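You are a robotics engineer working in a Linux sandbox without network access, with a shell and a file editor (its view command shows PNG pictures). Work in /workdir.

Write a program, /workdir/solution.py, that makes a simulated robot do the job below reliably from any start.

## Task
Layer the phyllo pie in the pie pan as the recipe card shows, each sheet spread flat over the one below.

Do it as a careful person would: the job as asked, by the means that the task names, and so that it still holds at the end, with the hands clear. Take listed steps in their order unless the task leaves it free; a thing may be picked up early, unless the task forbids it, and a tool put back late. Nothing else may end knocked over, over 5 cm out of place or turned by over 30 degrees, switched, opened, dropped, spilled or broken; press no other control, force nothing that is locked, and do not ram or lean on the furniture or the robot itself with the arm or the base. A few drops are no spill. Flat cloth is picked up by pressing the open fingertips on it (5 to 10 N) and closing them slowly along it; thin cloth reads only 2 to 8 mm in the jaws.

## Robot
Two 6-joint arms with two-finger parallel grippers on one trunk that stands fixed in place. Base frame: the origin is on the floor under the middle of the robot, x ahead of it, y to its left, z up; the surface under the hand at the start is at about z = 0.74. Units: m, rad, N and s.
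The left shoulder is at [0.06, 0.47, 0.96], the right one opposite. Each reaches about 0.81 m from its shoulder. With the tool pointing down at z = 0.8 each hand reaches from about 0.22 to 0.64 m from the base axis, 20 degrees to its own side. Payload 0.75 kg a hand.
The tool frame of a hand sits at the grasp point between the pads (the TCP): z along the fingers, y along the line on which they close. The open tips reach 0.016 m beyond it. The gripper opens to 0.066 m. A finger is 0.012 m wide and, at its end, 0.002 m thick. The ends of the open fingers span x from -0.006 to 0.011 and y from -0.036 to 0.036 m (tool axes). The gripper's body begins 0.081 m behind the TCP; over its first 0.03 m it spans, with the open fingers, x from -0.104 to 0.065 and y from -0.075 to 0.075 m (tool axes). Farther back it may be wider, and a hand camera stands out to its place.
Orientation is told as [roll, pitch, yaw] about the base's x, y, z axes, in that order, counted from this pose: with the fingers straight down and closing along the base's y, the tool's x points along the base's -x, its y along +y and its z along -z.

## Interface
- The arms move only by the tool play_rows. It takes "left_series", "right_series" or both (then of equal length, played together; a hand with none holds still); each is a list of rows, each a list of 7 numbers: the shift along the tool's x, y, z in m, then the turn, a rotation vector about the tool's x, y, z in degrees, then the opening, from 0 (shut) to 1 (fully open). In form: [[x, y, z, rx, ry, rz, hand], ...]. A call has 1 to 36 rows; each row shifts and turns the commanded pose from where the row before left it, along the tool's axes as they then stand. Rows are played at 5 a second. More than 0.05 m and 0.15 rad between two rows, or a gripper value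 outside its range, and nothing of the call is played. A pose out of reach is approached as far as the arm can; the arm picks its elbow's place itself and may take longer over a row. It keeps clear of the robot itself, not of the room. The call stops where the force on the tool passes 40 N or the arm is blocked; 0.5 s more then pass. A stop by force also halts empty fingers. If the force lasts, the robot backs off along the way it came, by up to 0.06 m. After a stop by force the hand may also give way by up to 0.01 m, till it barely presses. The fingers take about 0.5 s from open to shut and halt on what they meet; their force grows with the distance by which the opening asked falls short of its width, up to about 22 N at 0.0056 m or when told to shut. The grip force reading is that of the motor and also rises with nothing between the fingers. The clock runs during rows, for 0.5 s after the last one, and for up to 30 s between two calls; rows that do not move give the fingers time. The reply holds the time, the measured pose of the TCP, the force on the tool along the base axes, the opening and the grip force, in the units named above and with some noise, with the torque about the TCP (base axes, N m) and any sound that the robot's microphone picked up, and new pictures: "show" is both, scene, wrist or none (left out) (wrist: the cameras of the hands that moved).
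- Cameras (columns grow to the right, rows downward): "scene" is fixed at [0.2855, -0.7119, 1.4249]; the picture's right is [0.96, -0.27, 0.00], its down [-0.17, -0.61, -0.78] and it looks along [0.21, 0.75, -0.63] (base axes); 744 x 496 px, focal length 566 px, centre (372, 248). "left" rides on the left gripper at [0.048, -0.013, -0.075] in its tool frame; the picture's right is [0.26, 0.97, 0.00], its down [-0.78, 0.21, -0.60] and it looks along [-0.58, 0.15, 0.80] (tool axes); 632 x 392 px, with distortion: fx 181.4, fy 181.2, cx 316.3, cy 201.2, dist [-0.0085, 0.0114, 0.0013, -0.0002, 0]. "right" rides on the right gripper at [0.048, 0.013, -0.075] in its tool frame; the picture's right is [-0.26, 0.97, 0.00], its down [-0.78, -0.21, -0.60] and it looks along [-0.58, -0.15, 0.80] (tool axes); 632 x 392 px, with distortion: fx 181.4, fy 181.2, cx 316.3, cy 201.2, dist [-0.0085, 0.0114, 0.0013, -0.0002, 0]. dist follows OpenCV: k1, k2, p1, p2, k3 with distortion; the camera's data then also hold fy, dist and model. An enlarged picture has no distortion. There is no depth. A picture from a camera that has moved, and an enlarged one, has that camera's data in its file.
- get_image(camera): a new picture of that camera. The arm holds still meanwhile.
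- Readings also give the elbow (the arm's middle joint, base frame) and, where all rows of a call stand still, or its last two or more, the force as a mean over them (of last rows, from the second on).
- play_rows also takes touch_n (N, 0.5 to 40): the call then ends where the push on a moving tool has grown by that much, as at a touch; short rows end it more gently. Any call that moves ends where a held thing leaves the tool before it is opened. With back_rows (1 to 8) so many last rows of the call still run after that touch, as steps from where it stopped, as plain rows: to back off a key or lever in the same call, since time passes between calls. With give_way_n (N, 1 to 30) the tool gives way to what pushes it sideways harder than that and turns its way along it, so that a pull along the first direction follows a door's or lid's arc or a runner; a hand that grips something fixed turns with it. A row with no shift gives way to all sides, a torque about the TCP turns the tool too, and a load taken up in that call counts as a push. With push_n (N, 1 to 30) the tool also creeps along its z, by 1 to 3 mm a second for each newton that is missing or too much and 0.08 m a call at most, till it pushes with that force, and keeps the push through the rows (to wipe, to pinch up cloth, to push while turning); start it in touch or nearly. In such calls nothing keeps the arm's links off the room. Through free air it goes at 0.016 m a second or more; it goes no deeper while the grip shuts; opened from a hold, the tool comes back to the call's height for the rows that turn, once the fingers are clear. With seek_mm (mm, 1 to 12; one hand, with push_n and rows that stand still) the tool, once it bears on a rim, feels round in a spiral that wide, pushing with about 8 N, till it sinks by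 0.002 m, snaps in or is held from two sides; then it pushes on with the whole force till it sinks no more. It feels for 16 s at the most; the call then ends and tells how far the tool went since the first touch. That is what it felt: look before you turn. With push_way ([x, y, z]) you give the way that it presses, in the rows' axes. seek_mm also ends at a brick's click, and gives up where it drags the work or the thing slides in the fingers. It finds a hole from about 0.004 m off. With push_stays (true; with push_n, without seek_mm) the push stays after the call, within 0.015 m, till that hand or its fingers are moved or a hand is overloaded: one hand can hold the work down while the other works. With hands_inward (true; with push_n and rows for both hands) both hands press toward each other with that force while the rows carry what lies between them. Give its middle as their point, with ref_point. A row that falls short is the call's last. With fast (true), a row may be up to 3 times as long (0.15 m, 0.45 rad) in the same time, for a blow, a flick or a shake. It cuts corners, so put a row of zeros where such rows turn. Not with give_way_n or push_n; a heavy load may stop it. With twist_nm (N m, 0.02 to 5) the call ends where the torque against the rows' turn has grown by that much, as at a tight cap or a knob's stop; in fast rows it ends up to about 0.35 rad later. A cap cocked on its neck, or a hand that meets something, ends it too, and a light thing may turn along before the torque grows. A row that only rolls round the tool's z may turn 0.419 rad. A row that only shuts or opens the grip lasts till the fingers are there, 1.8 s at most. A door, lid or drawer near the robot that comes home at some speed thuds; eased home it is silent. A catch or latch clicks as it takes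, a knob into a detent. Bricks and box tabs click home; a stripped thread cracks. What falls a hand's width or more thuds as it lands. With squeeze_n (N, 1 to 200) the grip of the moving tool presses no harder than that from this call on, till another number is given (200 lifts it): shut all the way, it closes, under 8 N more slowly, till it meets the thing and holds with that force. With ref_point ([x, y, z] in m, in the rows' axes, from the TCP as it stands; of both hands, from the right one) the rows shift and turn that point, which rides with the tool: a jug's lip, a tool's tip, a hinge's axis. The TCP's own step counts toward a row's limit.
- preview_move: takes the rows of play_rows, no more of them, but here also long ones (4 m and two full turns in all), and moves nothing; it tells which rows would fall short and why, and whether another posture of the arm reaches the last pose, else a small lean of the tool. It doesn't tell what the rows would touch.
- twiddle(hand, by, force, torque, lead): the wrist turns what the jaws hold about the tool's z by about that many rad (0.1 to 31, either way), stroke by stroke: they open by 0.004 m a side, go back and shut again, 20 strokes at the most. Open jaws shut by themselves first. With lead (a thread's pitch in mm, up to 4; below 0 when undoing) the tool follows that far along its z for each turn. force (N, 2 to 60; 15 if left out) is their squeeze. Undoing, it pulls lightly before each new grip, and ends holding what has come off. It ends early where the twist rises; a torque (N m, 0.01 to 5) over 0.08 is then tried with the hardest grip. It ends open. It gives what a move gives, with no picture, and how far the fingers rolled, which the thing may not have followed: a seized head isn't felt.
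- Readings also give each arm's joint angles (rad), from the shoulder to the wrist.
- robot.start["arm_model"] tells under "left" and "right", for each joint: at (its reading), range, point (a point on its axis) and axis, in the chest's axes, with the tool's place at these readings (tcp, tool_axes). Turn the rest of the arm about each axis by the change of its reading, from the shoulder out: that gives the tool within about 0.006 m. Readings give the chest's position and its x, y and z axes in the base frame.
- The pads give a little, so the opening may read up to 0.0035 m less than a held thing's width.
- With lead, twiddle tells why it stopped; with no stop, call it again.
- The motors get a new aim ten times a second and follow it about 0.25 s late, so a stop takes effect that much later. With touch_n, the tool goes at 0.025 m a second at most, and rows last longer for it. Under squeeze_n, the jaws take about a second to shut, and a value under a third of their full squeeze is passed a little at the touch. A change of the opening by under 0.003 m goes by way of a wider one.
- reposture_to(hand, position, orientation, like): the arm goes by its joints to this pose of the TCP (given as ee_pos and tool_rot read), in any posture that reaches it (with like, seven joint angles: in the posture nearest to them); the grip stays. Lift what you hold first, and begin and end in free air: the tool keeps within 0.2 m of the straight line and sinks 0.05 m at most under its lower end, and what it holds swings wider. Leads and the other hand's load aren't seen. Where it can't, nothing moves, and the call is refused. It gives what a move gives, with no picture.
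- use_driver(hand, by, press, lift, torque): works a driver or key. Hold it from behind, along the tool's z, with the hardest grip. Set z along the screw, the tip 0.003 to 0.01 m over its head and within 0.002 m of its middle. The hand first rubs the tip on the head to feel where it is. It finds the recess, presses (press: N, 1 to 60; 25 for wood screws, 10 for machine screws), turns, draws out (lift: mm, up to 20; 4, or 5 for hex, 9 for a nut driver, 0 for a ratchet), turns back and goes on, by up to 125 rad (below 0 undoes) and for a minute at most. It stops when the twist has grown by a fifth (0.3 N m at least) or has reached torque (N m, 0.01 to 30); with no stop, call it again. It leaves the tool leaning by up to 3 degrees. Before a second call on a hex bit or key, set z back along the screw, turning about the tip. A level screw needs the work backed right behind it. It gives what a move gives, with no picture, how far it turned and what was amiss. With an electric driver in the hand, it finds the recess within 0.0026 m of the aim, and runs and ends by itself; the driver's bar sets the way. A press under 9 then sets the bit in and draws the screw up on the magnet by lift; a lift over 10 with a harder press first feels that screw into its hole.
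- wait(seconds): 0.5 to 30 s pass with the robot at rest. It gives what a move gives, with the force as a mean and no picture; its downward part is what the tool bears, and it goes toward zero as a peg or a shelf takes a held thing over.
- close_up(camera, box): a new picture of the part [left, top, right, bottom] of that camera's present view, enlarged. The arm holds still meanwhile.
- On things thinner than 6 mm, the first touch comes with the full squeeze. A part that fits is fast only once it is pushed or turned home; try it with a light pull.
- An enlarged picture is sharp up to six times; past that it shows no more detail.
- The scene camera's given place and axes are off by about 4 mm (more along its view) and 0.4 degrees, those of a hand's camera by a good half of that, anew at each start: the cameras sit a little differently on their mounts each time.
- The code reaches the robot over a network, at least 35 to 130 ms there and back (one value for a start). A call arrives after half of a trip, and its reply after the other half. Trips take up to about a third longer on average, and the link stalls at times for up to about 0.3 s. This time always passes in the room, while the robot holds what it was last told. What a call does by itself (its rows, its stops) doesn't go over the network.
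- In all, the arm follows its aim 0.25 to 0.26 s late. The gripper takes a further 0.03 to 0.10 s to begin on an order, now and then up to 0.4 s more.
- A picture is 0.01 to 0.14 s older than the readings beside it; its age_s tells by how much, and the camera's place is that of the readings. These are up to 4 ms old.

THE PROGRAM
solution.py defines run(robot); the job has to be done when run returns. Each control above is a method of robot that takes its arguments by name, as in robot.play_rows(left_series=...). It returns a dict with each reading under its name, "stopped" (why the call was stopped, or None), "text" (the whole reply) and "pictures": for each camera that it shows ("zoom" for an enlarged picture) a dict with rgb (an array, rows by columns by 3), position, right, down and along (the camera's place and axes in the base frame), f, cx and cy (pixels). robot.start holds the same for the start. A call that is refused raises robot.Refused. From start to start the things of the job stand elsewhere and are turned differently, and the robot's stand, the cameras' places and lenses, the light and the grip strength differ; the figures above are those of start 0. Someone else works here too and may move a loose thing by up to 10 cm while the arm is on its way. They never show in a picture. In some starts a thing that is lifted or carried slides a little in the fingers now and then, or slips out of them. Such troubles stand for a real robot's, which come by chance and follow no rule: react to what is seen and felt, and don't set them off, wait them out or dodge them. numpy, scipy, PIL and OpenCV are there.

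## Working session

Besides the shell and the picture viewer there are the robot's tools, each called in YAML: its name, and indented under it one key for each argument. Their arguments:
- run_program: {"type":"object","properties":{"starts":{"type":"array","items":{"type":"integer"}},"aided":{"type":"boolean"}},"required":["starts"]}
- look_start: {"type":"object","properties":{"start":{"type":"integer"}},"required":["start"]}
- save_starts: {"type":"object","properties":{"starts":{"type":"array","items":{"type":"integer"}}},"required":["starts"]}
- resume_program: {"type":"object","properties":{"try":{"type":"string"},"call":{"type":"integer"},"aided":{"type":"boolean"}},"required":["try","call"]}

Start 0 reads:
clock: 0.0
left_ee_pos: [0.398, 0.2222, 0.97]
left_tool_rot: [0.01, 0.012, -0.004]
left_ft_force: [-0.1, -0.4, 0.8]
left_ft_torque: [0.02, 0.01, -0.02]
left_width: 0.066
left_grasp_force: 0.0
left_joint angles: [0.634, 0.243, 0.0, 1.553, 0.0, 1.361, 0.63]
left_elbow: [0.1637, 0.3962, 1.2355]
right_ee_pos: [0.2748, -0.0876, 1.053]
right_tool_rot: [-0.014, 0.009, 0.005]
right_ft_force: [-0.6, -0.6, 0.2]
right_ft_torque: [-0.02, 0.0, 0.01]
right_width: 0.0659
right_grasp_force: 0.1
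right_joint angles: [1.059, 0.29, 0.0, 1.206, 0.0, 1.663, 1.054]
right_elbow: [0.1308, -0.347, 1.2292]
chest position: [-0.0001, 0.0002, 0.9599]
chest axes: [[1.0, 0.0, 0.0], [0.0, 1.0, 0.0], [0.0, 0.0, 1.0]]
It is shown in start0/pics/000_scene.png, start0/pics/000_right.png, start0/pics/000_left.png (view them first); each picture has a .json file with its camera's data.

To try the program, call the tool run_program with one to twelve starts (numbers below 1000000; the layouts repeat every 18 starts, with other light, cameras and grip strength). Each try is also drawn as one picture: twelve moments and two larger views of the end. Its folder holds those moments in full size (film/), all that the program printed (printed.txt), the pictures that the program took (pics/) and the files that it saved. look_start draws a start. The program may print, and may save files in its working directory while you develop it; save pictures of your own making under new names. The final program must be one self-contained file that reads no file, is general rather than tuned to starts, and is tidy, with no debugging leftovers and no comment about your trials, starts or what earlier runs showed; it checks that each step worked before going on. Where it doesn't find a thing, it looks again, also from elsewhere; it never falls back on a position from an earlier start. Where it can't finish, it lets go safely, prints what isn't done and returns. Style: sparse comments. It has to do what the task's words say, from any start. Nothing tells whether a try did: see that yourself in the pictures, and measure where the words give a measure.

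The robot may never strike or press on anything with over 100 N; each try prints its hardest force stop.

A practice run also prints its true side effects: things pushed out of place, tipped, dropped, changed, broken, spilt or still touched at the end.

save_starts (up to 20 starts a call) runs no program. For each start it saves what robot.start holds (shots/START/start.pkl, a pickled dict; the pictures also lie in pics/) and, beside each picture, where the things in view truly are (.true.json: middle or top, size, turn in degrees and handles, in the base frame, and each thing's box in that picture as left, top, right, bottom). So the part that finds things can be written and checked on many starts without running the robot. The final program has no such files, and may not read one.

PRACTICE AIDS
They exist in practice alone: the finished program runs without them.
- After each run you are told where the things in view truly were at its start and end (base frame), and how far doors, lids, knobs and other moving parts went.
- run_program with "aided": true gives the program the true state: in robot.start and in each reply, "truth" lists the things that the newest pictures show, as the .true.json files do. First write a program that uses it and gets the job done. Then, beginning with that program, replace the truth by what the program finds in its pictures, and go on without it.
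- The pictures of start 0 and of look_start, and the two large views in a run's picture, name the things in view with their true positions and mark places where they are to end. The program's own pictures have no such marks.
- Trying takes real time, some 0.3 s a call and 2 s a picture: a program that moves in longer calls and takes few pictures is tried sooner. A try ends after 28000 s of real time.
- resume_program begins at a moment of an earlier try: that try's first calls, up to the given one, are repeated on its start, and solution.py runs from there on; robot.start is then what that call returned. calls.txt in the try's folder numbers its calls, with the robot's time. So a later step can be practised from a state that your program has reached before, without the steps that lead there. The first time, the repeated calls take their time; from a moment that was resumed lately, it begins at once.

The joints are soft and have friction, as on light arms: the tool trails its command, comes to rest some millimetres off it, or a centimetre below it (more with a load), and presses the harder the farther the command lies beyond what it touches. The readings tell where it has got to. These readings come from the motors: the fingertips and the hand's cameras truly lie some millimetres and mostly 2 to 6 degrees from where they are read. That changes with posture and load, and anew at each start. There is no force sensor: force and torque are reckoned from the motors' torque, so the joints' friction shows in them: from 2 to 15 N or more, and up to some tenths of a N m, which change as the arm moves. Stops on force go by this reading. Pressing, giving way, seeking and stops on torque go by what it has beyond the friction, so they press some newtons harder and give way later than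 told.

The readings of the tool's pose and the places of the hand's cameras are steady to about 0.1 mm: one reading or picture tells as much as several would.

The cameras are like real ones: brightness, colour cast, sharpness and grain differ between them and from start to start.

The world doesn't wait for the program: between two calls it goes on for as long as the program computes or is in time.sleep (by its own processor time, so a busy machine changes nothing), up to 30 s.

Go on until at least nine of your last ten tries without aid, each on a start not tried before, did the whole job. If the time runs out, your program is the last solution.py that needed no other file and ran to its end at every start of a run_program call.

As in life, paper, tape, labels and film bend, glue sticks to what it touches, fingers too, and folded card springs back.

```bash
cd /workdir; ls -laR . | head -50; cat start0/pics/*.json
```

```text
.:
total 16
drwxr-xr-x  4 agent agent 4096 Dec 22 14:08 .
drwxr-xr-x 22 root  root  4096 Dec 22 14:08 ..
drwxr-xr-x  2 agent agent 4096 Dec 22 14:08 pics
drwxr-xr-x  3 agent agent 4096 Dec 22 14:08 start0

./pics:
total 8
drwxr-xr-x 2 agent agent 4096 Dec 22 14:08 .
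drwxr-xr-x 4 agent agent 4096 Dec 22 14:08 ..

./start0:
total 12
drwxr-xr-x 3 agent agent 4096 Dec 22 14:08 .
drwxr-xr-x 4 agent agent 4096 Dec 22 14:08 ..
drwxr-xr-x 2 agent agent 4096 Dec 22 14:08 pics

./start0/pics:
total 1092
drwxr-xr-x 2 agent agent   4096 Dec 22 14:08 .
drwxr-xr-x 3 agent agent   4096 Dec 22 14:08 ..
-rw-r--r-- 1 agent agent    275 Jan  1  1970 000_left.json
-rw-r--r-- 1 agent agent 293754 Jan  1  1970 000_left.png
-rw-r--r-- 1 agent agent    278 Jan  1  1970 000_right.json
-rw-r--r-- 1 agent agent 304425 Jan  1  1970 000_right.png
-rw-r--r-- 1 agent agent    197 Jan  1  1970 000_scene.json
-rw-r--r-- 1 agent agent 493020 Jan  1  1970 000_scene.png
{"position": [0.3513, 0.209, 1.0459], "right": [-0.2519, 0.9677, 0.0115], "down": [0.7843, 0.1971, 0.5882], "along": [0.567, 0.1572, -0.8086], "f": 181.4, "cx": 316.3, "cy": 201.2, "fy": 181.2, "dist": [-0.0085, 0.0114, 0.0013, -0.0002, 0], "model": "radial", "age_s": 0.045}{"position": [0.2277, -0.0742, 1.1283], "right": [0.2528, 0.9674, -0.0178], "down": [0.782, -0.1934, 0.5925], "along": [0.5697, -0.1638, -0.8054], "f": 181.4, "cx": 316.3, "cy": 201.2, "fy": 181.2, "dist": [-0.0085, 0.0114, 0.0013, -0.0002, 0], "model": "radial", "age_s": 0.03}{"position": [0.2855, -0.7119, 1.4249], "right": [0.963, -0.2695, 0.0], "down": [-0.1695, -0.6057, -0.7774], "along": [0.2095, 0.7487, -0.629], "f": 566.4, "cx": 372.0, "cy": 248.0, "age_s": 0.047}
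```

View /workdir/start0/pics/000_scene.png

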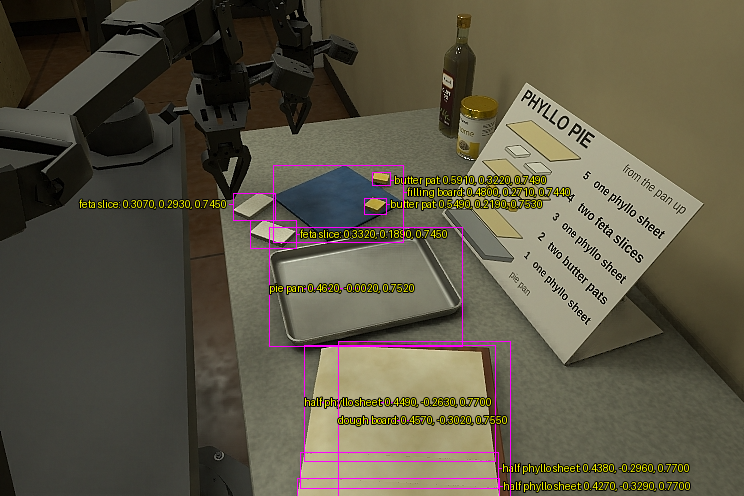

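View /workdir/start0/pics/000_right.png

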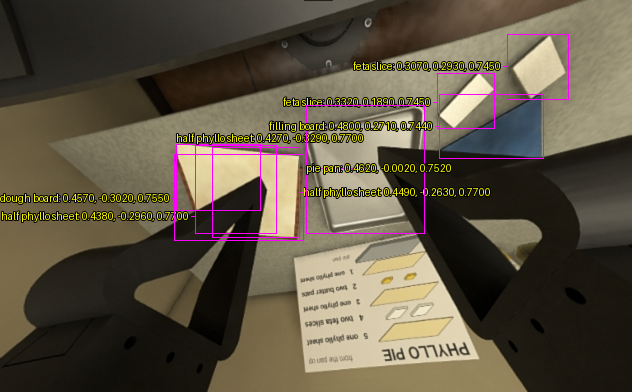

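View /workdir/start0/pics/000_left.png

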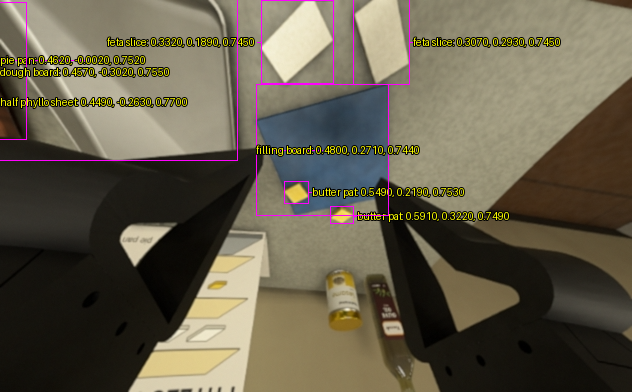

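save_starts:
  starts: [0,1,2,3,4,5,6,7,8,9,10,11,12,13,14,15,16,17]

```text
shots/0: start.pkl, pics/000_scene.true.json, pics/000_right.true.json, pics/000_left.true.json
shots/1: start.pkl, pics/000_scene.true.json, pics/000_right.true.json, pics/000_left.true.json
shots/2: start.pkl, pics/000_scene.true.json, pics/000_right.true.json, pics/000_left.true.json
shots/3: start.pkl, pics/000_scene.true.json, pics/000_right.true.json, pics/000_left.true.json
shots/4: start.pkl, pics/000_scene.true.json, pics/000_right.true.json, pics/000_left.true.json
shots/5: start.pkl, pics/000_scene.true.json, pics/000_right.true.json, pics/000_left.true.json
shots/6: start.pkl, pics/000_scene.true.json, pics/000_right.true.json, pics/000_left.true.json
shots/7: start.pkl, pics/000_scene.true.json, pics/000_right.true.json, pics/000_left.true.json
shots/8: start.pkl, pics/000_scene.true.json, pics/000_right.true.json, pics/000_left.true.json
shots/9: start.pkl, pics/000_scene.true.json, pics/000_right.true.json, pics/000_left.true.json
shots/10: start.pkl, pics/000_scene.true.json, pics/000_right.true.json, pics/000_left.true.json
shots/11: start.pkl, pics/000_scene.true.json, pics/000_right.true.json, pics/000_left.true.json
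shots/12: start.pkl, pics/000_scene.true.json, pics/000_right.true.json, pics/000_left.true.json
shots/13: start.pkl, pics/000_scene.true.json, pics/000_right.true.json, pics/000_left.true.json
shots/14: start.pkl, pics/000_scene.true.json, pics/000_right.true.json, pics/000_left.true.json
shots/15: start.pkl, pics/000_scene.true.json, pics/000_right.true.json, pics/000_left.true.json
shots/16: start.pkl, pics/000_scene.true.json, pics/000_right.true.json, pics/000_left.true.json
shots/17: start.pkl, pics/000_scene.true.json, pics/000_right.true.json, pics/000_left.true.json
```

```bash
cd /workdir; nproc; free -g; python3 -V; python3 -c "import cv2, scipy, numpy; print(cv2.__version__, scipy.__version__, numpy.__version__)"; pip list 2>/dev/null | head -50; fc-list | head
```

```text
2
               total        used        free      shared  buff/cache   available
Mem:               3           0           3           0           0           3
Swap:              0           0           0
Python 3.13.15
4.12.0 1.16.1 2.3.5bash: fc-list: command not found
```

```bash
cd /workdir; ls shots/0 shots/0/pics; cat shots/0/pics/000_scene.true.json; python3 -c "
import pickle
s=pickle.load(open('shots/0/start.pkl','rb'))
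for k,v in s.items():
    if k=='pictures':
        for c,p in v.items(): print(c,{a:(b if a!='rgb' else b.shape) for a,b in p.items()})
    else: print(k,v)
"
python3 -c "
from PIL import Image
for g in range(3):
    im=Image.new('RGB',(744*2,496*3))
    for i in range(6):
        im.paste(Image.open(f'shots/{g*6+i}/pics/000_scene.png'),((i%2)*744,(i//2)*496))
    im.save(f'pics/m{g}.png')
"
```

```text
shots/0:
pics
start.pkl

shots/0/pics:
000_left.json
000_left.png
000_left.true.json
000_right.json
000_right.png
000_right.true.json
000_scene.json
000_scene.png
000_scene.true.json
{"time_s": 0.0, "things": [{"name": "half phyllo sheet", "centre": [0.427, -0.329, 0.77], "corners": [[0.284, -0.375, 0.763], [0.513, -0.452, 0.77], [0.57, -0.283, 0.77], [0.341, -0.206, 0.763]], "top_z": 0.771, "own_corners": [[0.341, -0.206, 0.763], [0.284, -0.375, 0.763], [0.513, -0.452, 0.77], [0.57, -0.283, 0.77]], "lies_open": 1.0, "box": [297, 478, 499, 496]}, {"name": "half phyllo sheet", "centre": [0.438, -0.296, 0.77], "corners": [[0.295, -0.342, 0.763], [0.524, -0.419, 0.771], [0.581, -0.25, 0.77], [0.352, -0.173, 0.762]], "top_z": 0.771, "own_corners": [[0.352, -0.173, 0.762], [0.295, -0.342, 0.763], [0.524, -0.419, 0.771], [0.581, -0.25, 0.77]], "lies_open": 1.0, "box": [300, 452, 498, 488]}, {"name": "half phyllo sheet", "centre": [0.449, -0.263, 0.77], "corners": [[0.306, -0.309, 0.764], [0.536, -0.386, 0.771], [0.592, -0.217, 0.77], [0.363, -0.14, 0.762]], "top_z": 0.772, "own_corners": [[0.363, -0.14, 0.762], [0.306, -0.309, 0.764], [0.536, -0.386, 0.771], [0.592, -0.217, 0.77]], "lies_open": 1.0, "box": [304, 345, 495, 461]}, {"name": "butter pat", "centre": [0.549, 0.219, 0.753], "size": [0.034, 0.034, 0.01], "yaw": -139.0, "tilt": 0, "foot_top_z": [0.748, 0.758], "box":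 [364, 198, 386, 214]}, {"name": "butter pat", "centre": [0.591, 0.322, 0.749], "size": [0.034, 0.034, 0.01], "yaw": 65.0, "tilt": 10, "foot_top_z": [0.74, 0.758], "box": [372, 172, 390, 185]}, {"name": "feta slice", "centre": [0.332, 0.189, 0.745], "size": [0.046, 0.078, 0.011], "yaw": 46.0, "tilt": 0, "foot_top_z": [0.74, 0.751], "box": [250, 220, 296, 248]}, {"name": "feta slice", "centre": [0.307, 0.293, 0.745], "size": [0.046, 0.078, 0.011], "yaw": -49.0, "tilt": 0, "foot_top_z": [0.74, 0.751], "box": [233, 193, 275, 220]}, {"name": "pie pan", "centre": [0.462, -0.002, 0.752], "size": [0.225, 0.29, 0.024], "yaw": -89.0, "tilt": 0, "foot_top_z": [0.74, 0.764], "box": [269, 227, 462, 346]}, {"name": "filling board", "centre": [0.48, 0.271, 0.744], "size": [0.2, 0.2, 0.008], "yaw": -65.0, "tilt": 0, "foot_top_z": [0.74, 0.748], "box": [273, 165, 403, 242]}, {"name": "dough board", "centre": [0.457, -0.302, 0.755], "size": [0.27, 0.23, 0.03], "yaw": -109.0, "tilt": 0, "foot_top_z": [0.74, 0.77], "box": [338, 341, 510, 496]}]}stopped None
text clock: 0.0
left_ee_pos: [0.398, 0.2222, 0.97]
left_tool_rot: [0.01, 0.012, -0.004]
left_ft_force: [-0.1, -0.4, 0.8]
left_ft_torque: [0.02, 0.01, -0.02]
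left_width: 0.066
left_grasp_force: 0.0
left_joint angles: [0.634, 0.243, 0.0, 1.553, 0.0, 1.361, 0.63]
left_elbow: [0.1637, 0.3962, 1.2355]
right_ee_pos: [0.2748, -0.0876, 1.053]
right_tool_rot: [-0.014, 0.009, 0.005]
right_ft_force: [-0.6, -0.6, 0.2]
right_ft_torque: [-0.02, 0.0, 0.01]
right_width: 0.0659
right_grasp_force: 0.1
right_joint angles: [1.059, 0.29, 0.0, 1.206, 0.0, 1.663, 1.054]
right_elbow: [0.1308, -0.347, 1.2292]
chest position: [-0.0001, 0.0002, 0.9599]
chest axes: [[1.0, 0.0, 0.0], [0.0, 1.0, 0.0], [0.0, 0.0, 1.0]]
clock 0.0
left_ee_pos [0.398, 0.2222, 0.97]
left_tool_rot [0.01, 0.012, -0.004]
left_ft_force [-0.1, -0.4, 0.8]
left_ft_torque [0.02, 0.01, -0.02]
left_width 0.066
left_grasp_force 0.0
left_joint angles [0.634, 0.243, 0.0, 1.553, 0.0, 1.361, 0.63]
left_elbow [0.1637, 0.3962, 1.2355]
right_ee_pos [0.2748, -0.0876, 1.053]
right_tool_rot [-0.014, 0.009, 0.005]
right_ft_force [-0.6, -0.6, 0.2]
right_ft_torque [-0.02, 0.0, 0.01]
right_width 0.0659
right_grasp_force 0.1
right_joint angles [1.059, 0.29, 0.0, 1.206, 0.0, 1.663, 1.054]
right_elbow [0.1308, -0.347, 1.2292]
chest position [-0.0001, 0.0002, 0.9599]
chest axes [[1.0, 0.0, 0.0], [0.0, 1.0, 0.0], [0.0, 0.0, 1.0]]
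scene {'position': array([ 0.2855, -0.7119,  1.4249]), 'right': array([ 0.963 , -0.2695,  0.    ]), 'down': array([-0.1695, -0.6057, -0.7774]), 'along': array([ 0.2095,  0.7487, -0.629 ]), 'f': 566.4, 'cx': 372.0, 'cy': 248.0, 'age_s': 0.047, 'rgb': (496, 744, 3)}
right {'position': array([ 0.2277, -0.0742,  1.1283]), 'right': array([ 0.2528,  0.9674, -0.0178]), 'down': array([ 0.782 , -0.1934,  0.5925]), 'along': array([ 0.5697, -0.1638, -0.8054]), 'f': 181.4, 'cx': 316.3, 'cy': 201.2, 'fy': 181.2, 'dist': array([-0.0085,  0.0114,  0.0013, -0.0002,  0.    ]), 'model': 'radial', 'age_s': 0.03, 'rgb': (392, 632, 3)}
left {'position': array([0.3513, 0.209 , 1.0459]), 'right': array([-0.2519,  0.9677,  0.0115]), 'down': array([0.7843, 0.1971, 0.5882]), 'along': array([ 0.567 ,  0.1572, -0.8086]), 'f': 181.4, 'cx': 316.3, 'cy': 201.2, 'fy': 181.2, 'dist': array([-0.0085,  0.0114,  0.0013, -0.0002,  0.    ]), 'model': 'radial', 'age_s': 0.045, 'rgb': (392, 632, 3)}
arm_model {'left': {'at': [0.63286, 0.2426, 0.0, 1.55387, -0.0007, 1.36083, 0.62937], 'range': [[-3.05433, 3.05433], [-1.81514, 1.22173], [0.0, 0.0], [0.03491, 3.10669], [-3.05433, 3.05433], [-1.8326, 2.19911], [-3.05433, 3.05433]], 'point': [[0.06, 0.47, -0.0481], [0.06, 0.47, 0.0], [0.06, 0.47, 0.0], [0.1647, 0.3932, 0.2769], [0.3219, 0.2779, 0.2322], [0.4005, 0.2203, 0.2098], [0.3992, 0.2213, 0.1051]], 'axis': [[0.0, 0.0, -1.0], [0.5914, 0.8064, 0.0], [0.0, 0.0, 0.0], [0.5914, 0.8064, 0.0], [-0.7859, 0.5764, 0.2237], [0.5915, 0.8063, 0.0006], [0.0122, -0.0098, 0.9999]], 'slides': [False, False, False, False, False, False, False], 'tcp': [0.3981, 0.2222, 0.0101], 'tool_axes': [[-0.9999, 0.0027, 0.0115], [0.0028, 0.9999, 0.0097], [-0.0114, 0.0098, -0.9999]]}, 'right': {'at': [1.05907, 0.29042, 0.0, 1.20532, 0.00052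, 1.66312, 1.05366], 'range': [[-3.05433, 3.05433], [-1.81514, 1.22173], [0.0, 0.0], [0.03491, 3.10669], [-3.05433, 3.05433], [-1.8326, 2.19911], [-3.05433, 3.05433]], 'point': [[0.06, -0.47, -0.048], [0.06, -0.47, 0.0], [0.06, -0.47, 0.0], [0.13, -0.3453, 0.2704], [0.2277, -0.1715, 0.2854], [0.2765, -0.0845, 0.2929], [0.2756, -0.0861, 0.1881]], 'axis': [[0.0, 0.0, 1.0], [-0.8719, 0.4897, 0.0], [0.0, 0.0, 0.0], [-0.8719, 0.4897, 0.0], [0.4884, 0.8694, 0.0749], [-0.8719, 0.4897, 0.0006], [-0.009, -0.0148, -0.9999]], 'slides': [False, False, False, False, False, False, False], 'tcp': [0.2748, -0.0875, 0.0931], 'tool_axes': [[-1.0, -0.0045, 0.0083], [-0.0046, 0.9999, -0.0148], [-0.0082, -0.0148, -0.9999]]}}
```

View /workdir/pics/m0.png

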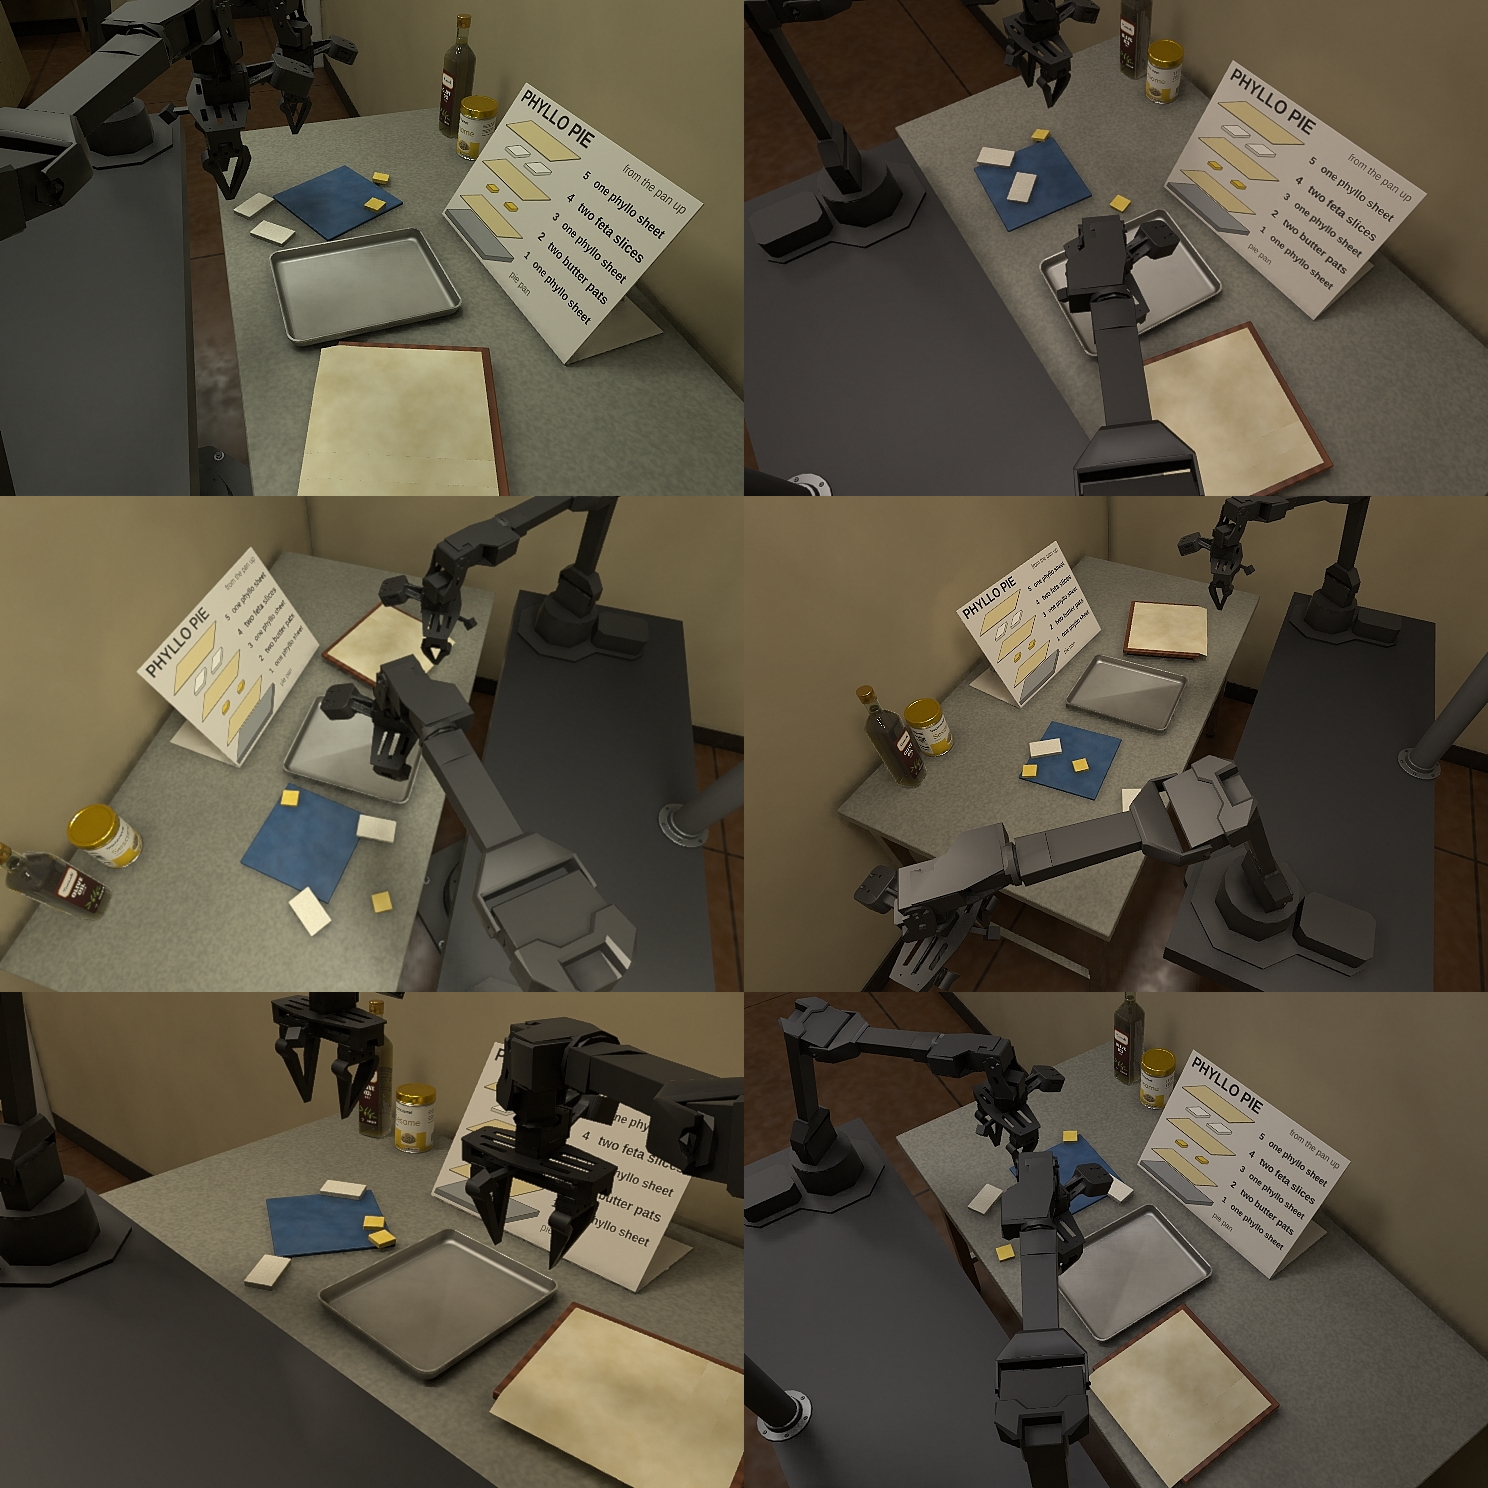

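View /workdir/pics/m1.png

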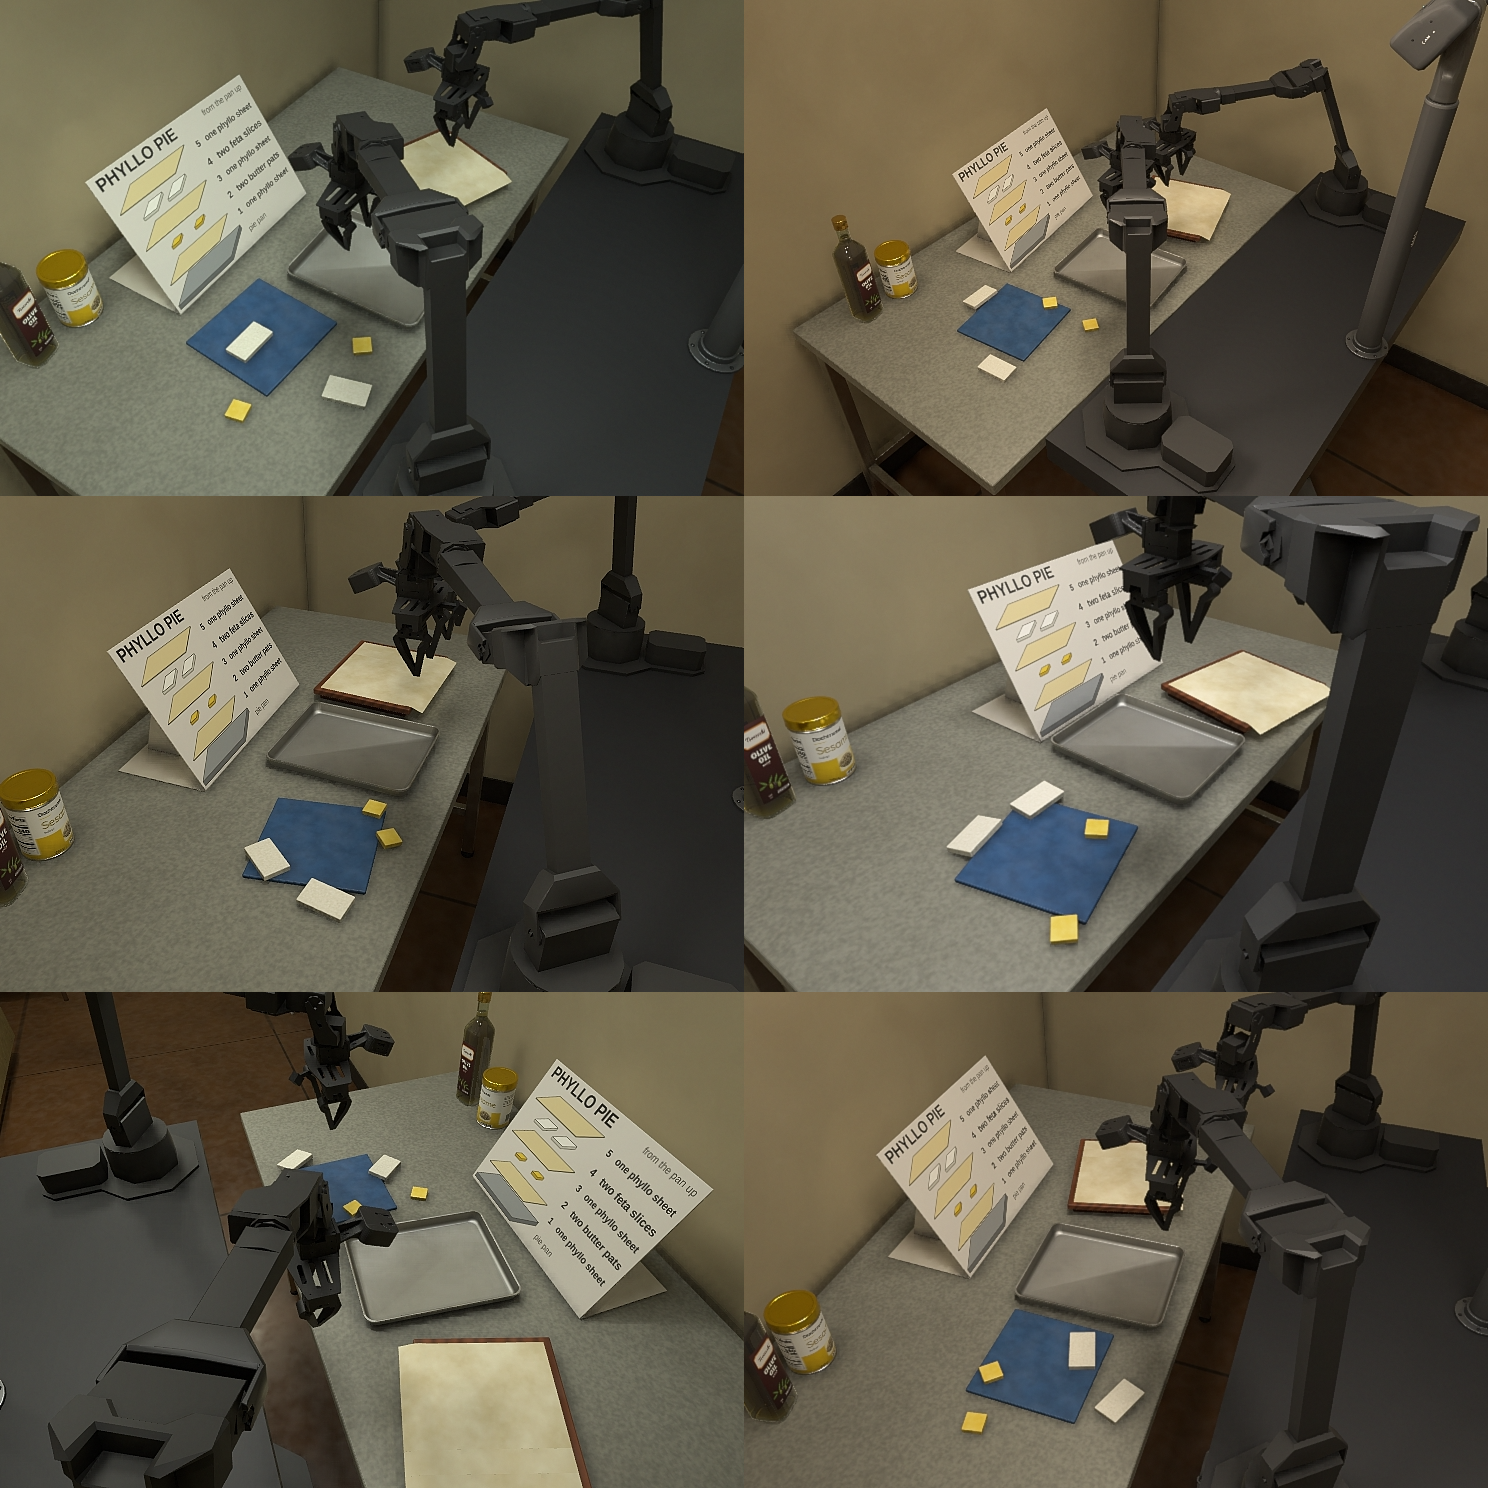

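View /workdir/pics/m2.png

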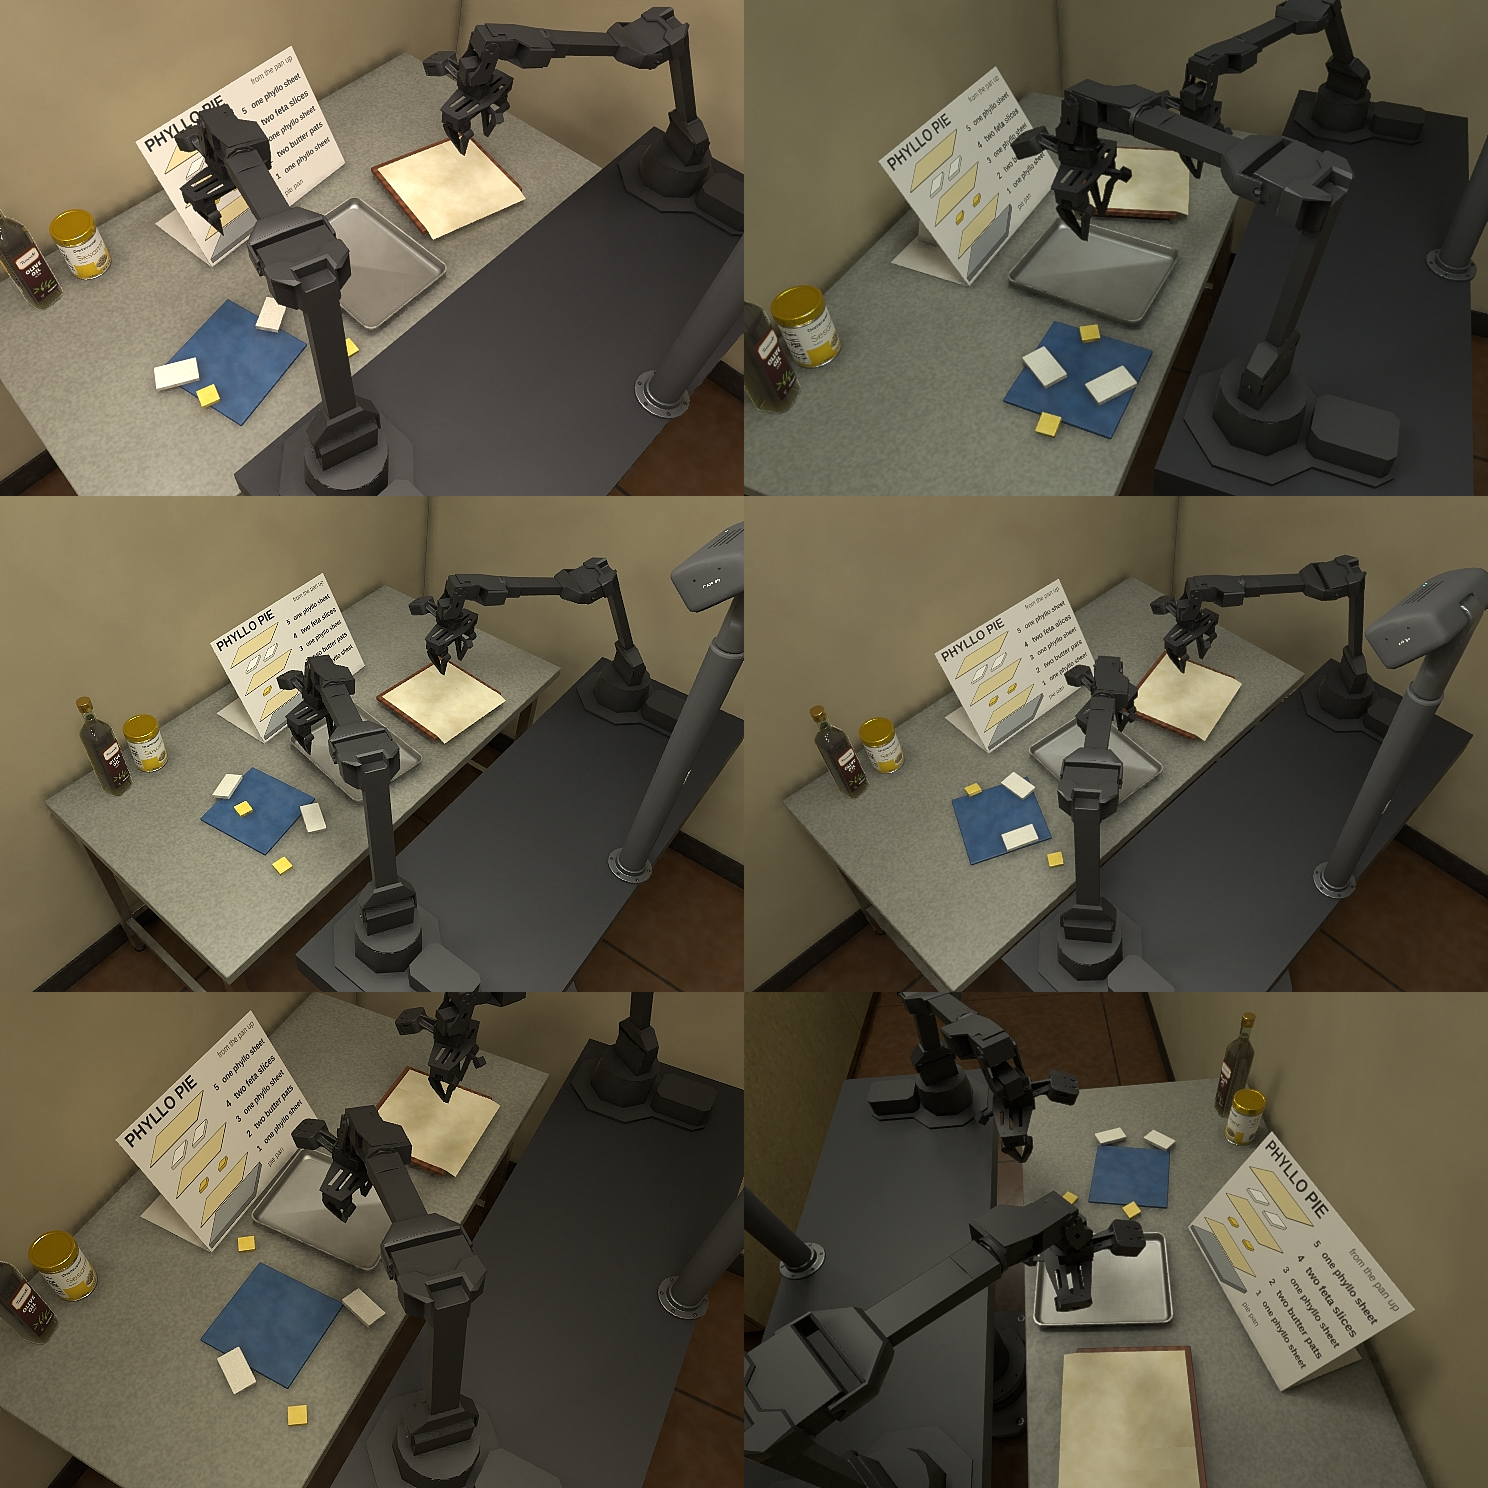

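```bash
cd /workdir; cat > tab.py <<'E'
import json,pickle,numpy as np
for s in range(18):
    st=pickle.load(open(f'shots/{s}/start.pkl','rb'))
    T={}
    for c in ['scene','left','right']:
        for t in json.load(open(f'shots/{s}/pics/000_{c}.true.json'))['things']:
            T[(t['name'],tuple(t['centre']))]=t
    print('==',s,'cam',st['pictures']['scene']['position'],round(st['pictures']['scene']['f']),'L',st['left_ee_pos'],'R',st['right_ee_pos'],st['chest position'])
    o=[]
    for (n,c),t in sorted(T.items()):
        if 'sheet' in n:
            k=np.array(t['own_corners']);d=k[3]-k[0]
            o.append(f"sh {c[0]:.3f},{c[1]:.3f} {np.degrees(np.arctan2(d[1],d[0])):.0f} {np.linalg.norm(d):.3f}x{np.linalg.norm(k[1]-k[0]):.3f}")
        else: o.append(f"{n[:6]} {c[0]:.3f},{c[1]:.3f},{c[2]:.3f} y{t['yaw']:.0f}"+(f" t{t['tilt']}" if t['tilt'] else '')+(f" {t['size']}" if s in (1,2) else ''))
    print(' | '.join(o))
E
python3 tab.py
```

```text
== 0 cam [ 0.2855 -0.7119  1.4249] 566 L [0.398, 0.2222, 0.97] R [0.2748, -0.0876, 1.053] [-0.0001, 0.0002, 0.9599]
butter 0.549,0.219,0.753 y-139 | butter 0.591,0.322,0.749 y65 t10 | dough  0.457,-0.302,0.755 y-109 | feta s 0.307,0.293,0.745 y-49 | feta s 0.332,0.189,0.745 y46 | fillin 0.480,0.271,0.744 y-65 | sh 0.427,-0.329 -19 0.242x0.178 | sh 0.438,-0.296 -19 0.242x0.178 | sh 0.449,-0.263 -19 0.242x0.178 | pie pa 0.462,-0.002,0.752 y-89
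== 1 cam [ 0.1048 -0.3259  1.6496] 530 L [0.4021, 0.3481, 1.039] R [0.2855, -0.0275, 0.9474] [0.0, -0.0002, 0.96]
butter 0.461,0.521,0.750 y-143 t12 [0.034, 0.034, 0.01] | butter 0.505,0.252,0.745 y-68 [0.034, 0.034, 0.01] | dough  0.402,-0.225,0.755 y-103 [0.27, 0.23, 0.03] | feta s 0.341,0.512,0.753 y45 [0.046, 0.078, 0.011] | feta s 0.348,0.401,0.753 y136 [0.046, 0.078, 0.011] | fillin 0.377,0.413,0.744 y-94 [0.2, 0.2, 0.008] | sh 0.375,-0.255 -13 0.242x0.177 | sh 0.382,-0.221 -12 0.241x0.178 | sh 0.390,-0.187 -12 0.242x0.177 | pie pa 0.414,0.084,0.752 y-95 [0.225, 0.29, 0.024]
== 2 cam [0.2523 0.5045 1.6397] 458 L [0.3269, 0.1326, 1.0287] R [0.3224, -0.1432, 1.0138] [0.0002, -0.0001, 0.9601]
butter 0.304,0.285,0.745 y121 [0.034, 0.034, 0.01] | butter 0.556,0.135,0.753 y13 [0.034, 0.034, 0.01] | dough  0.484,-0.360,0.755 y-111 [0.27, 0.23, 0.03] | feta s 0.357,0.146,0.751 y-82 t7 [0.046, 0.078, 0.011] | feta s 0.428,0.342,0.750 y-125 t7 [0.046, 0.078, 0.011] | fillin 0.489,0.208,0.744 y-97 [0.2, 0.2, 0.008] | sh 0.453,-0.386 -21 0.242x0.178 | sh 0.465,-0.353 -20 0.241x0.178 | sh 0.477,-0.320 -21 0.242x0.178 | pie pa 0.455,-0.034,0.752 y-90 [0.225, 0.29, 0.024]
== 3 cam [0.1476 0.8692 1.6673] 467 L [0.4177, 0.7655, 1.0035] R [0.3245, -0.1382, 1.0457] [0.0, -0.0001, 0.9601]
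butter 0.519,0.259,0.753 y132 | butter 0.624,0.325,0.753 y116 | dough  0.526,-0.343,0.755 y-73 | feta s 0.362,0.304,0.745 y-155 | feta s 0.625,0.245,0.753 y126 | sh 0.497,-0.315 17 0.241x0.178 | sh 0.507,-0.349 17 0.242x0.178 | sh 0.517,-0.382 17 0.242x0.178 | pie pa 0.516,-0.031,0.752 y-88
== 4 cam [-0.1862 -0.4173  1.3451] 681 L [0.3124, 0.1658, 1.0734] R [0.3313, -0.118, 0.987] [0.0001, 0.0, 0.9599]
butter 0.503,0.251,0.753 y78 | butter 0.529,0.296,0.753 y130 | dough  0.463,-0.220,0.755 y-83 | feta s 0.314,0.313,0.745 y118 | feta s 0.575,0.424,0.753 y29 | fillin 0.486,0.369,0.744 y-123 | sh 0.439,-0.187 7 0.241x0.178 | sh 0.443,-0.222 7 0.242x0.177 | sh 0.448,-0.257 7 0.242x0.177 | pie pa 0.451,0.083,0.752 y-92
== 5 cam [ 0.0159 -0.6472  1.9218] 659 L [0.3316, 0.1208, 1.0532] R [0.2651, -0.1155, 1.0675] [-0.0, 0.0, 0.9598]
butter 0.285,0.137,0.745 y-105 | butter 0.583,0.340,0.753 y-33 | dough  0.405,-0.327,0.755 y-88 | feta s 0.321,0.291,0.745 y-64 | feta s 0.578,0.145,0.753 y-166 | fillin 0.511,0.243,0.744 y-91 | sh 0.384,-0.293 3 0.241x0.177 | sh 0.385,-0.328 3 0.241x0.177 | sh 0.387,-0.363 2 0.241x0.178 | pie pa 0.472,-0.052,0.752 y-90
== 6 cam [-0.0792  0.8834  1.7456] 681 L [0.3725, 0.1865, 0.9798] R [0.3348, -0.1104, 1.0185] [0.0002, -0.0001, 0.9599]
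butter 0.336,0.234,0.745 y-144 | butter 0.442,0.459,0.745 y-168 | dough  0.462,-0.274,0.755 y-113 | feta s 0.306,0.332,0.745 y-75 | feta s 0.513,0.338,0.753 y178 | fillin 0.511,0.304,0.744 y-94 | sh 0.429,-0.298 -23 0.242x0.178 | sh 0.443,-0.266 -23 0.242x0.178 | sh 0.457,-0.234 -23 0.242x0.178 | pie pa 0.418,0.052,0.752 y-89 | recipe 0.770,0.140,0.873 y-89
== 7 cam [-0.4239  1.146   1.9053] 681 L [0.3138, 0.1624, 1.0583] R [0.3941, -0.1324, 0.9746] [-0.0, 0.0, 0.9599]
butter 0.364,0.249,0.745 y52 | butter 0.490,0.256,0.753 y-131 | dough  0.476,-0.277,0.755 y-73 | feta s 0.443,0.485,0.745 y97 | feta s 0.648,0.345,0.750 y-1 t9 | fillin 0.524,0.347,0.744 y-82 | sh 0.447,-0.249 17 0.242x0.177 | sh 0.457,-0.283 17 0.242x0.178 | sh 0.467,-0.316 17 0.242x0.178 | pie pa 0.434,0.039,0.752 y-84 | recipe 0.787,0.029,0.873 y-82
== 8 cam [0.1001 1.004  1.5287] 681 L [0.3417, 0.0879, 1.0438] R [0.3648, -0.2019, 0.9696] [0.0001, -0.0001, 0.96]
butter 0.358,0.191,0.750 y-44 t12 | butter 0.405,0.131,0.753 y-3 | dough  0.544,-0.324,0.755 y-93 | feta s 0.404,0.354,0.750 y81 t7 | feta s 0.526,0.308,0.753 y-128 | fillin 0.469,0.234,0.744 y-81 | sh 0.522,-0.358 -3 0.243x0.178 | sh 0.524,-0.323 -3 0.241x0.177 | sh 0.526,-0.288 -3 0.242x0.177 | pie pa 0.506,-0.039,0.752 y-92
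== 9 cam [-4.0000e-04  8.0370e-01  1.3514e+00] 584 L [0.3425, 0.2387, 1.0667] R [0.2843, -0.05, 1.0594] [-0.0001, -0.0001, 0.9599]
butter 0.341,0.454,0.749 y131 t11 | butter 0.422,0.287,0.753 y123 | dough  0.446,-0.244,0.755 y-102 | feta s 0.541,0.290,0.753 y178 | feta s 0.561,0.405,0.750 y12 t11 | fillin 0.450,0.359,0.744 y-75 | sh 0.419,-0.274 -12 0.242x0.178 | sh 0.427,-0.240 -12 0.242x0.178 | sh 0.434,-0.206 -12 0.242x0.177 | pie pa 0.492,0.047,0.752 y-89
== 10 cam [ 0.2102 -0.5173  1.5352] 537 L [0.4056, 0.2726, 1.012] R [0.2792, -0.069, 0.9483] [-0.0001, -0.0, 0.9601]
butter 0.449,0.283,0.753 y-161 | butter 0.602,0.287,0.745 y-123 | dough  0.503,-0.235,0.755 y-109 | feta s 0.371,0.487,0.750 y-51 t7 | feta s 0.561,0.392,0.751 y132 t7 | fillin 0.441,0.361,0.744 y-90 | sh 0.472,-0.262 -19 0.242x0.178 | sh 0.484,-0.229 -19 0.241x0.178 | sh 0.495,-0.195 -19 0.242x0.179 | pie pa 0.534,0.085,0.752 y-97
== 11 cam [0.128  0.9574 1.7009] 681 L [0.3156, 0.1589, 1.0557] R [0.2708, -0.0986, 1.0656] [0.0, -0.0, 0.9601]
butter 0.554,0.422,0.745 y11 | butter 0.571,0.327,0.753 y43 | dough  0.538,-0.291,0.755 y-75 | feta s 0.344,0.305,0.745 y-21 | feta s 0.440,0.230,0.753 y20 | fillin 0.500,0.270,0.744 y-90 | sh 0.509,-0.263 15 0.242x0.178 | sh 0.518,-0.297 15 0.242x0.178 | sh 0.527,-0.330 15 0.242x0.178 | pie pa 0.472,0.032,0.752 y-88
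== 12 cam [-0.2704  0.7294  1.87  ] 681 L [0.4527, 0.3599, 1.0258] R [0.284, -0.0472, 1.0573] [-0.0, 0.0, 0.9602]
butter 0.265,0.289,0.745 y-98 | butter 0.361,0.540,0.753 y-16 | dough  0.438,-0.176,0.755 y-104 | feta s 0.423,0.345,0.751 y-144 t8 | feta s 0.438,0.557,0.753 y153 | fillin 0.398,0.458,0.744 y-76 | sh 0.410,-0.205 -14 0.241x0.178 | sh 0.418,-0.171 -14 0.241x0.178 | sh 0.427,-0.137 -14 0.241x0.178 | pie pa 0.400,0.123,0.752 y90 | recipe 0.726,0.161,0.873 y-84 | sesame 0.795,0.540,0.804 y-80
== 13 cam [0.034  1.1087 1.6872] 681 L [0.3662, 0.3627, 1.0528] R [0.2871, 0.0034, 0.9466] [-0.0001, -0.0001, 0.9598]
butter 0.378,0.539,0.749 y2 t14 | butter 0.391,0.333,0.753 y-59 | dough  0.489,-0.146,0.755 y-74 | feta s 0.311,0.430,0.753 y143 | feta s 0.435,0.435,0.753 y-124 | fillin 0.372,0.423,0.744 y-91 | sh 0.460,-0.118 16 0.242x0.178 | sh 0.470,-0.152 16 0.241x0.178 | sh 0.479,-0.186 16 0.242x0.178 | pie pa 0.450,0.163,0.752 y-94
== 14 cam [-0.354   0.9658  2.0349] 681 L [0.4318, 0.2619, 0.9848] R [0.342, -0.084, 1.0431] [-0.0, 0.0001, 0.96]
butter 0.394,0.444,0.745 y80 | butter 0.581,0.396,0.753 y77 | dough  0.470,-0.233,0.755 y-96 | feta s 0.436,0.303,0.750 y-120 t6 | feta s 0.667,0.373,0.752 y24 t12 | fillin 0.560,0.367,0.744 y-81 | sh 0.446,-0.266 -6 0.243x0.178 | sh 0.450,-0.231 -6 0.242x0.177 | sh 0.454,-0.196 -6 0.242x0.178 | pie pa 0.509,0.073,0.752 y-98
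== 15 cam [-0.3697  0.8444  2.1369] 681 L [0.3205, 0.1492, 1.02] R [0.3255, -0.1361, 1.0389] [0.0, -0.0, 0.9601]
butter 0.307,0.343,0.745 y-123 | butter 0.603,0.350,0.751 y75 t19 | dough  0.440,-0.260,0.755 y-77 | feta s 0.409,0.363,0.753 y157 | feta s 0.528,0.264,0.753 y94 | fillin 0.489,0.357,0.744 y-115 | sh 0.413,-0.231 13 0.242x0.178 | sh 0.421,-0.265 13 0.241x0.178 | sh 0.429,-0.299 13 0.242x0.178 | pie pa 0.444,0.071,0.752 y-94
== 16 cam [-0.0093  0.7892  1.9009] 670 L [0.3613, 0.2086, 0.9871] R [0.3315, -0.1199, 1.0068] [-0.0002, 0.0, 0.9599]
butter 0.307,0.503,0.745 y-55 | butter 0.599,0.248,0.745 y128 | dough  0.434,-0.237,0.755 y-90 | feta s 0.312,0.260,0.750 y-107 t11 | feta s 0.449,0.488,0.751 y-121 t8 | fillin 0.450,0.370,0.744 y-90 | sh 0.414,-0.272 0 0.242x0.178 | sh 0.414,-0.237 0 0.241x0.178 | sh 0.414,-0.202 0 0.242x0.178 | pie pa 0.483,0.081,0.752 y-88 | recipe 0.745,0.089,0.873 y-90
== 17 cam [ 0.3823 -0.5701  1.6529] 459 L [0.2828, 0.0581, 1.0572] R [0.3529, -0.2231, 0.9994] [-0.0, -0.0001, 0.96]
butter 0.353,0.167,0.745 y-41 | butter 0.504,0.109,0.749 y24 t11 | dough  0.442,-0.380,0.755 y-96 | feta s 0.483,0.373,0.750 y106 t6 | feta s 0.616,0.340,0.750 y-137 t6 | fillin 0.519,0.228,0.744 y-103 | sh 0.418,-0.413 -6 0.241x0.178 | sh 0.422,-0.378 -6 0.242x0.178 | sh 0.425,-0.344 -6 0.241x0.178 | pie pa 0.412,-0.073,0.752 y-96
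```

look_start:
  start: 9

```text
clock: 0.0
left_ee_pos: [0.3425, 0.2387, 1.0667]
left_tool_rot: [0.009, 0.009, -0.003]
left_ft_force: [-0.6, 0.3, 0.1]
left_ft_torque: [0.0, 0.03, 0.01]
left_width: 0.066
left_grasp_force: 0.0
left_joint angles: [0.686, 0.028, 0.0, 1.515, 0.0, 1.611, 0.682]
left_elbow: [0.112, 0.4272, 1.2549]
right_ee_pos: [0.2843, -0.05, 1.0594]
right_tool_rot: [-0.016, 0.007, 0.005]
right_ft_force: [0.0, -0.2, -0.3]
right_ft_torque: [0.03, -0.01, 0.01]
right_width: 0.0657
right_grasp_force: 0.0
right_joint angles: [1.08, 0.452, 0.0, 0.934, 0.0, 1.773, 1.073]
right_elbow: [0.1451, -0.3067, 1.2045]
chest position: [-0.0001, -0.0001, 0.9599]
chest axes: [[1.0, 0.0, 0.0], [0.0, 1.0, 0.0], [0.0, 0.0, 1.0]]
pictures: runs/002_start9/pics/000_scene.png, runs/002_start9/pics/000_right.png, runs/002_start9/pics/000_left.png
```

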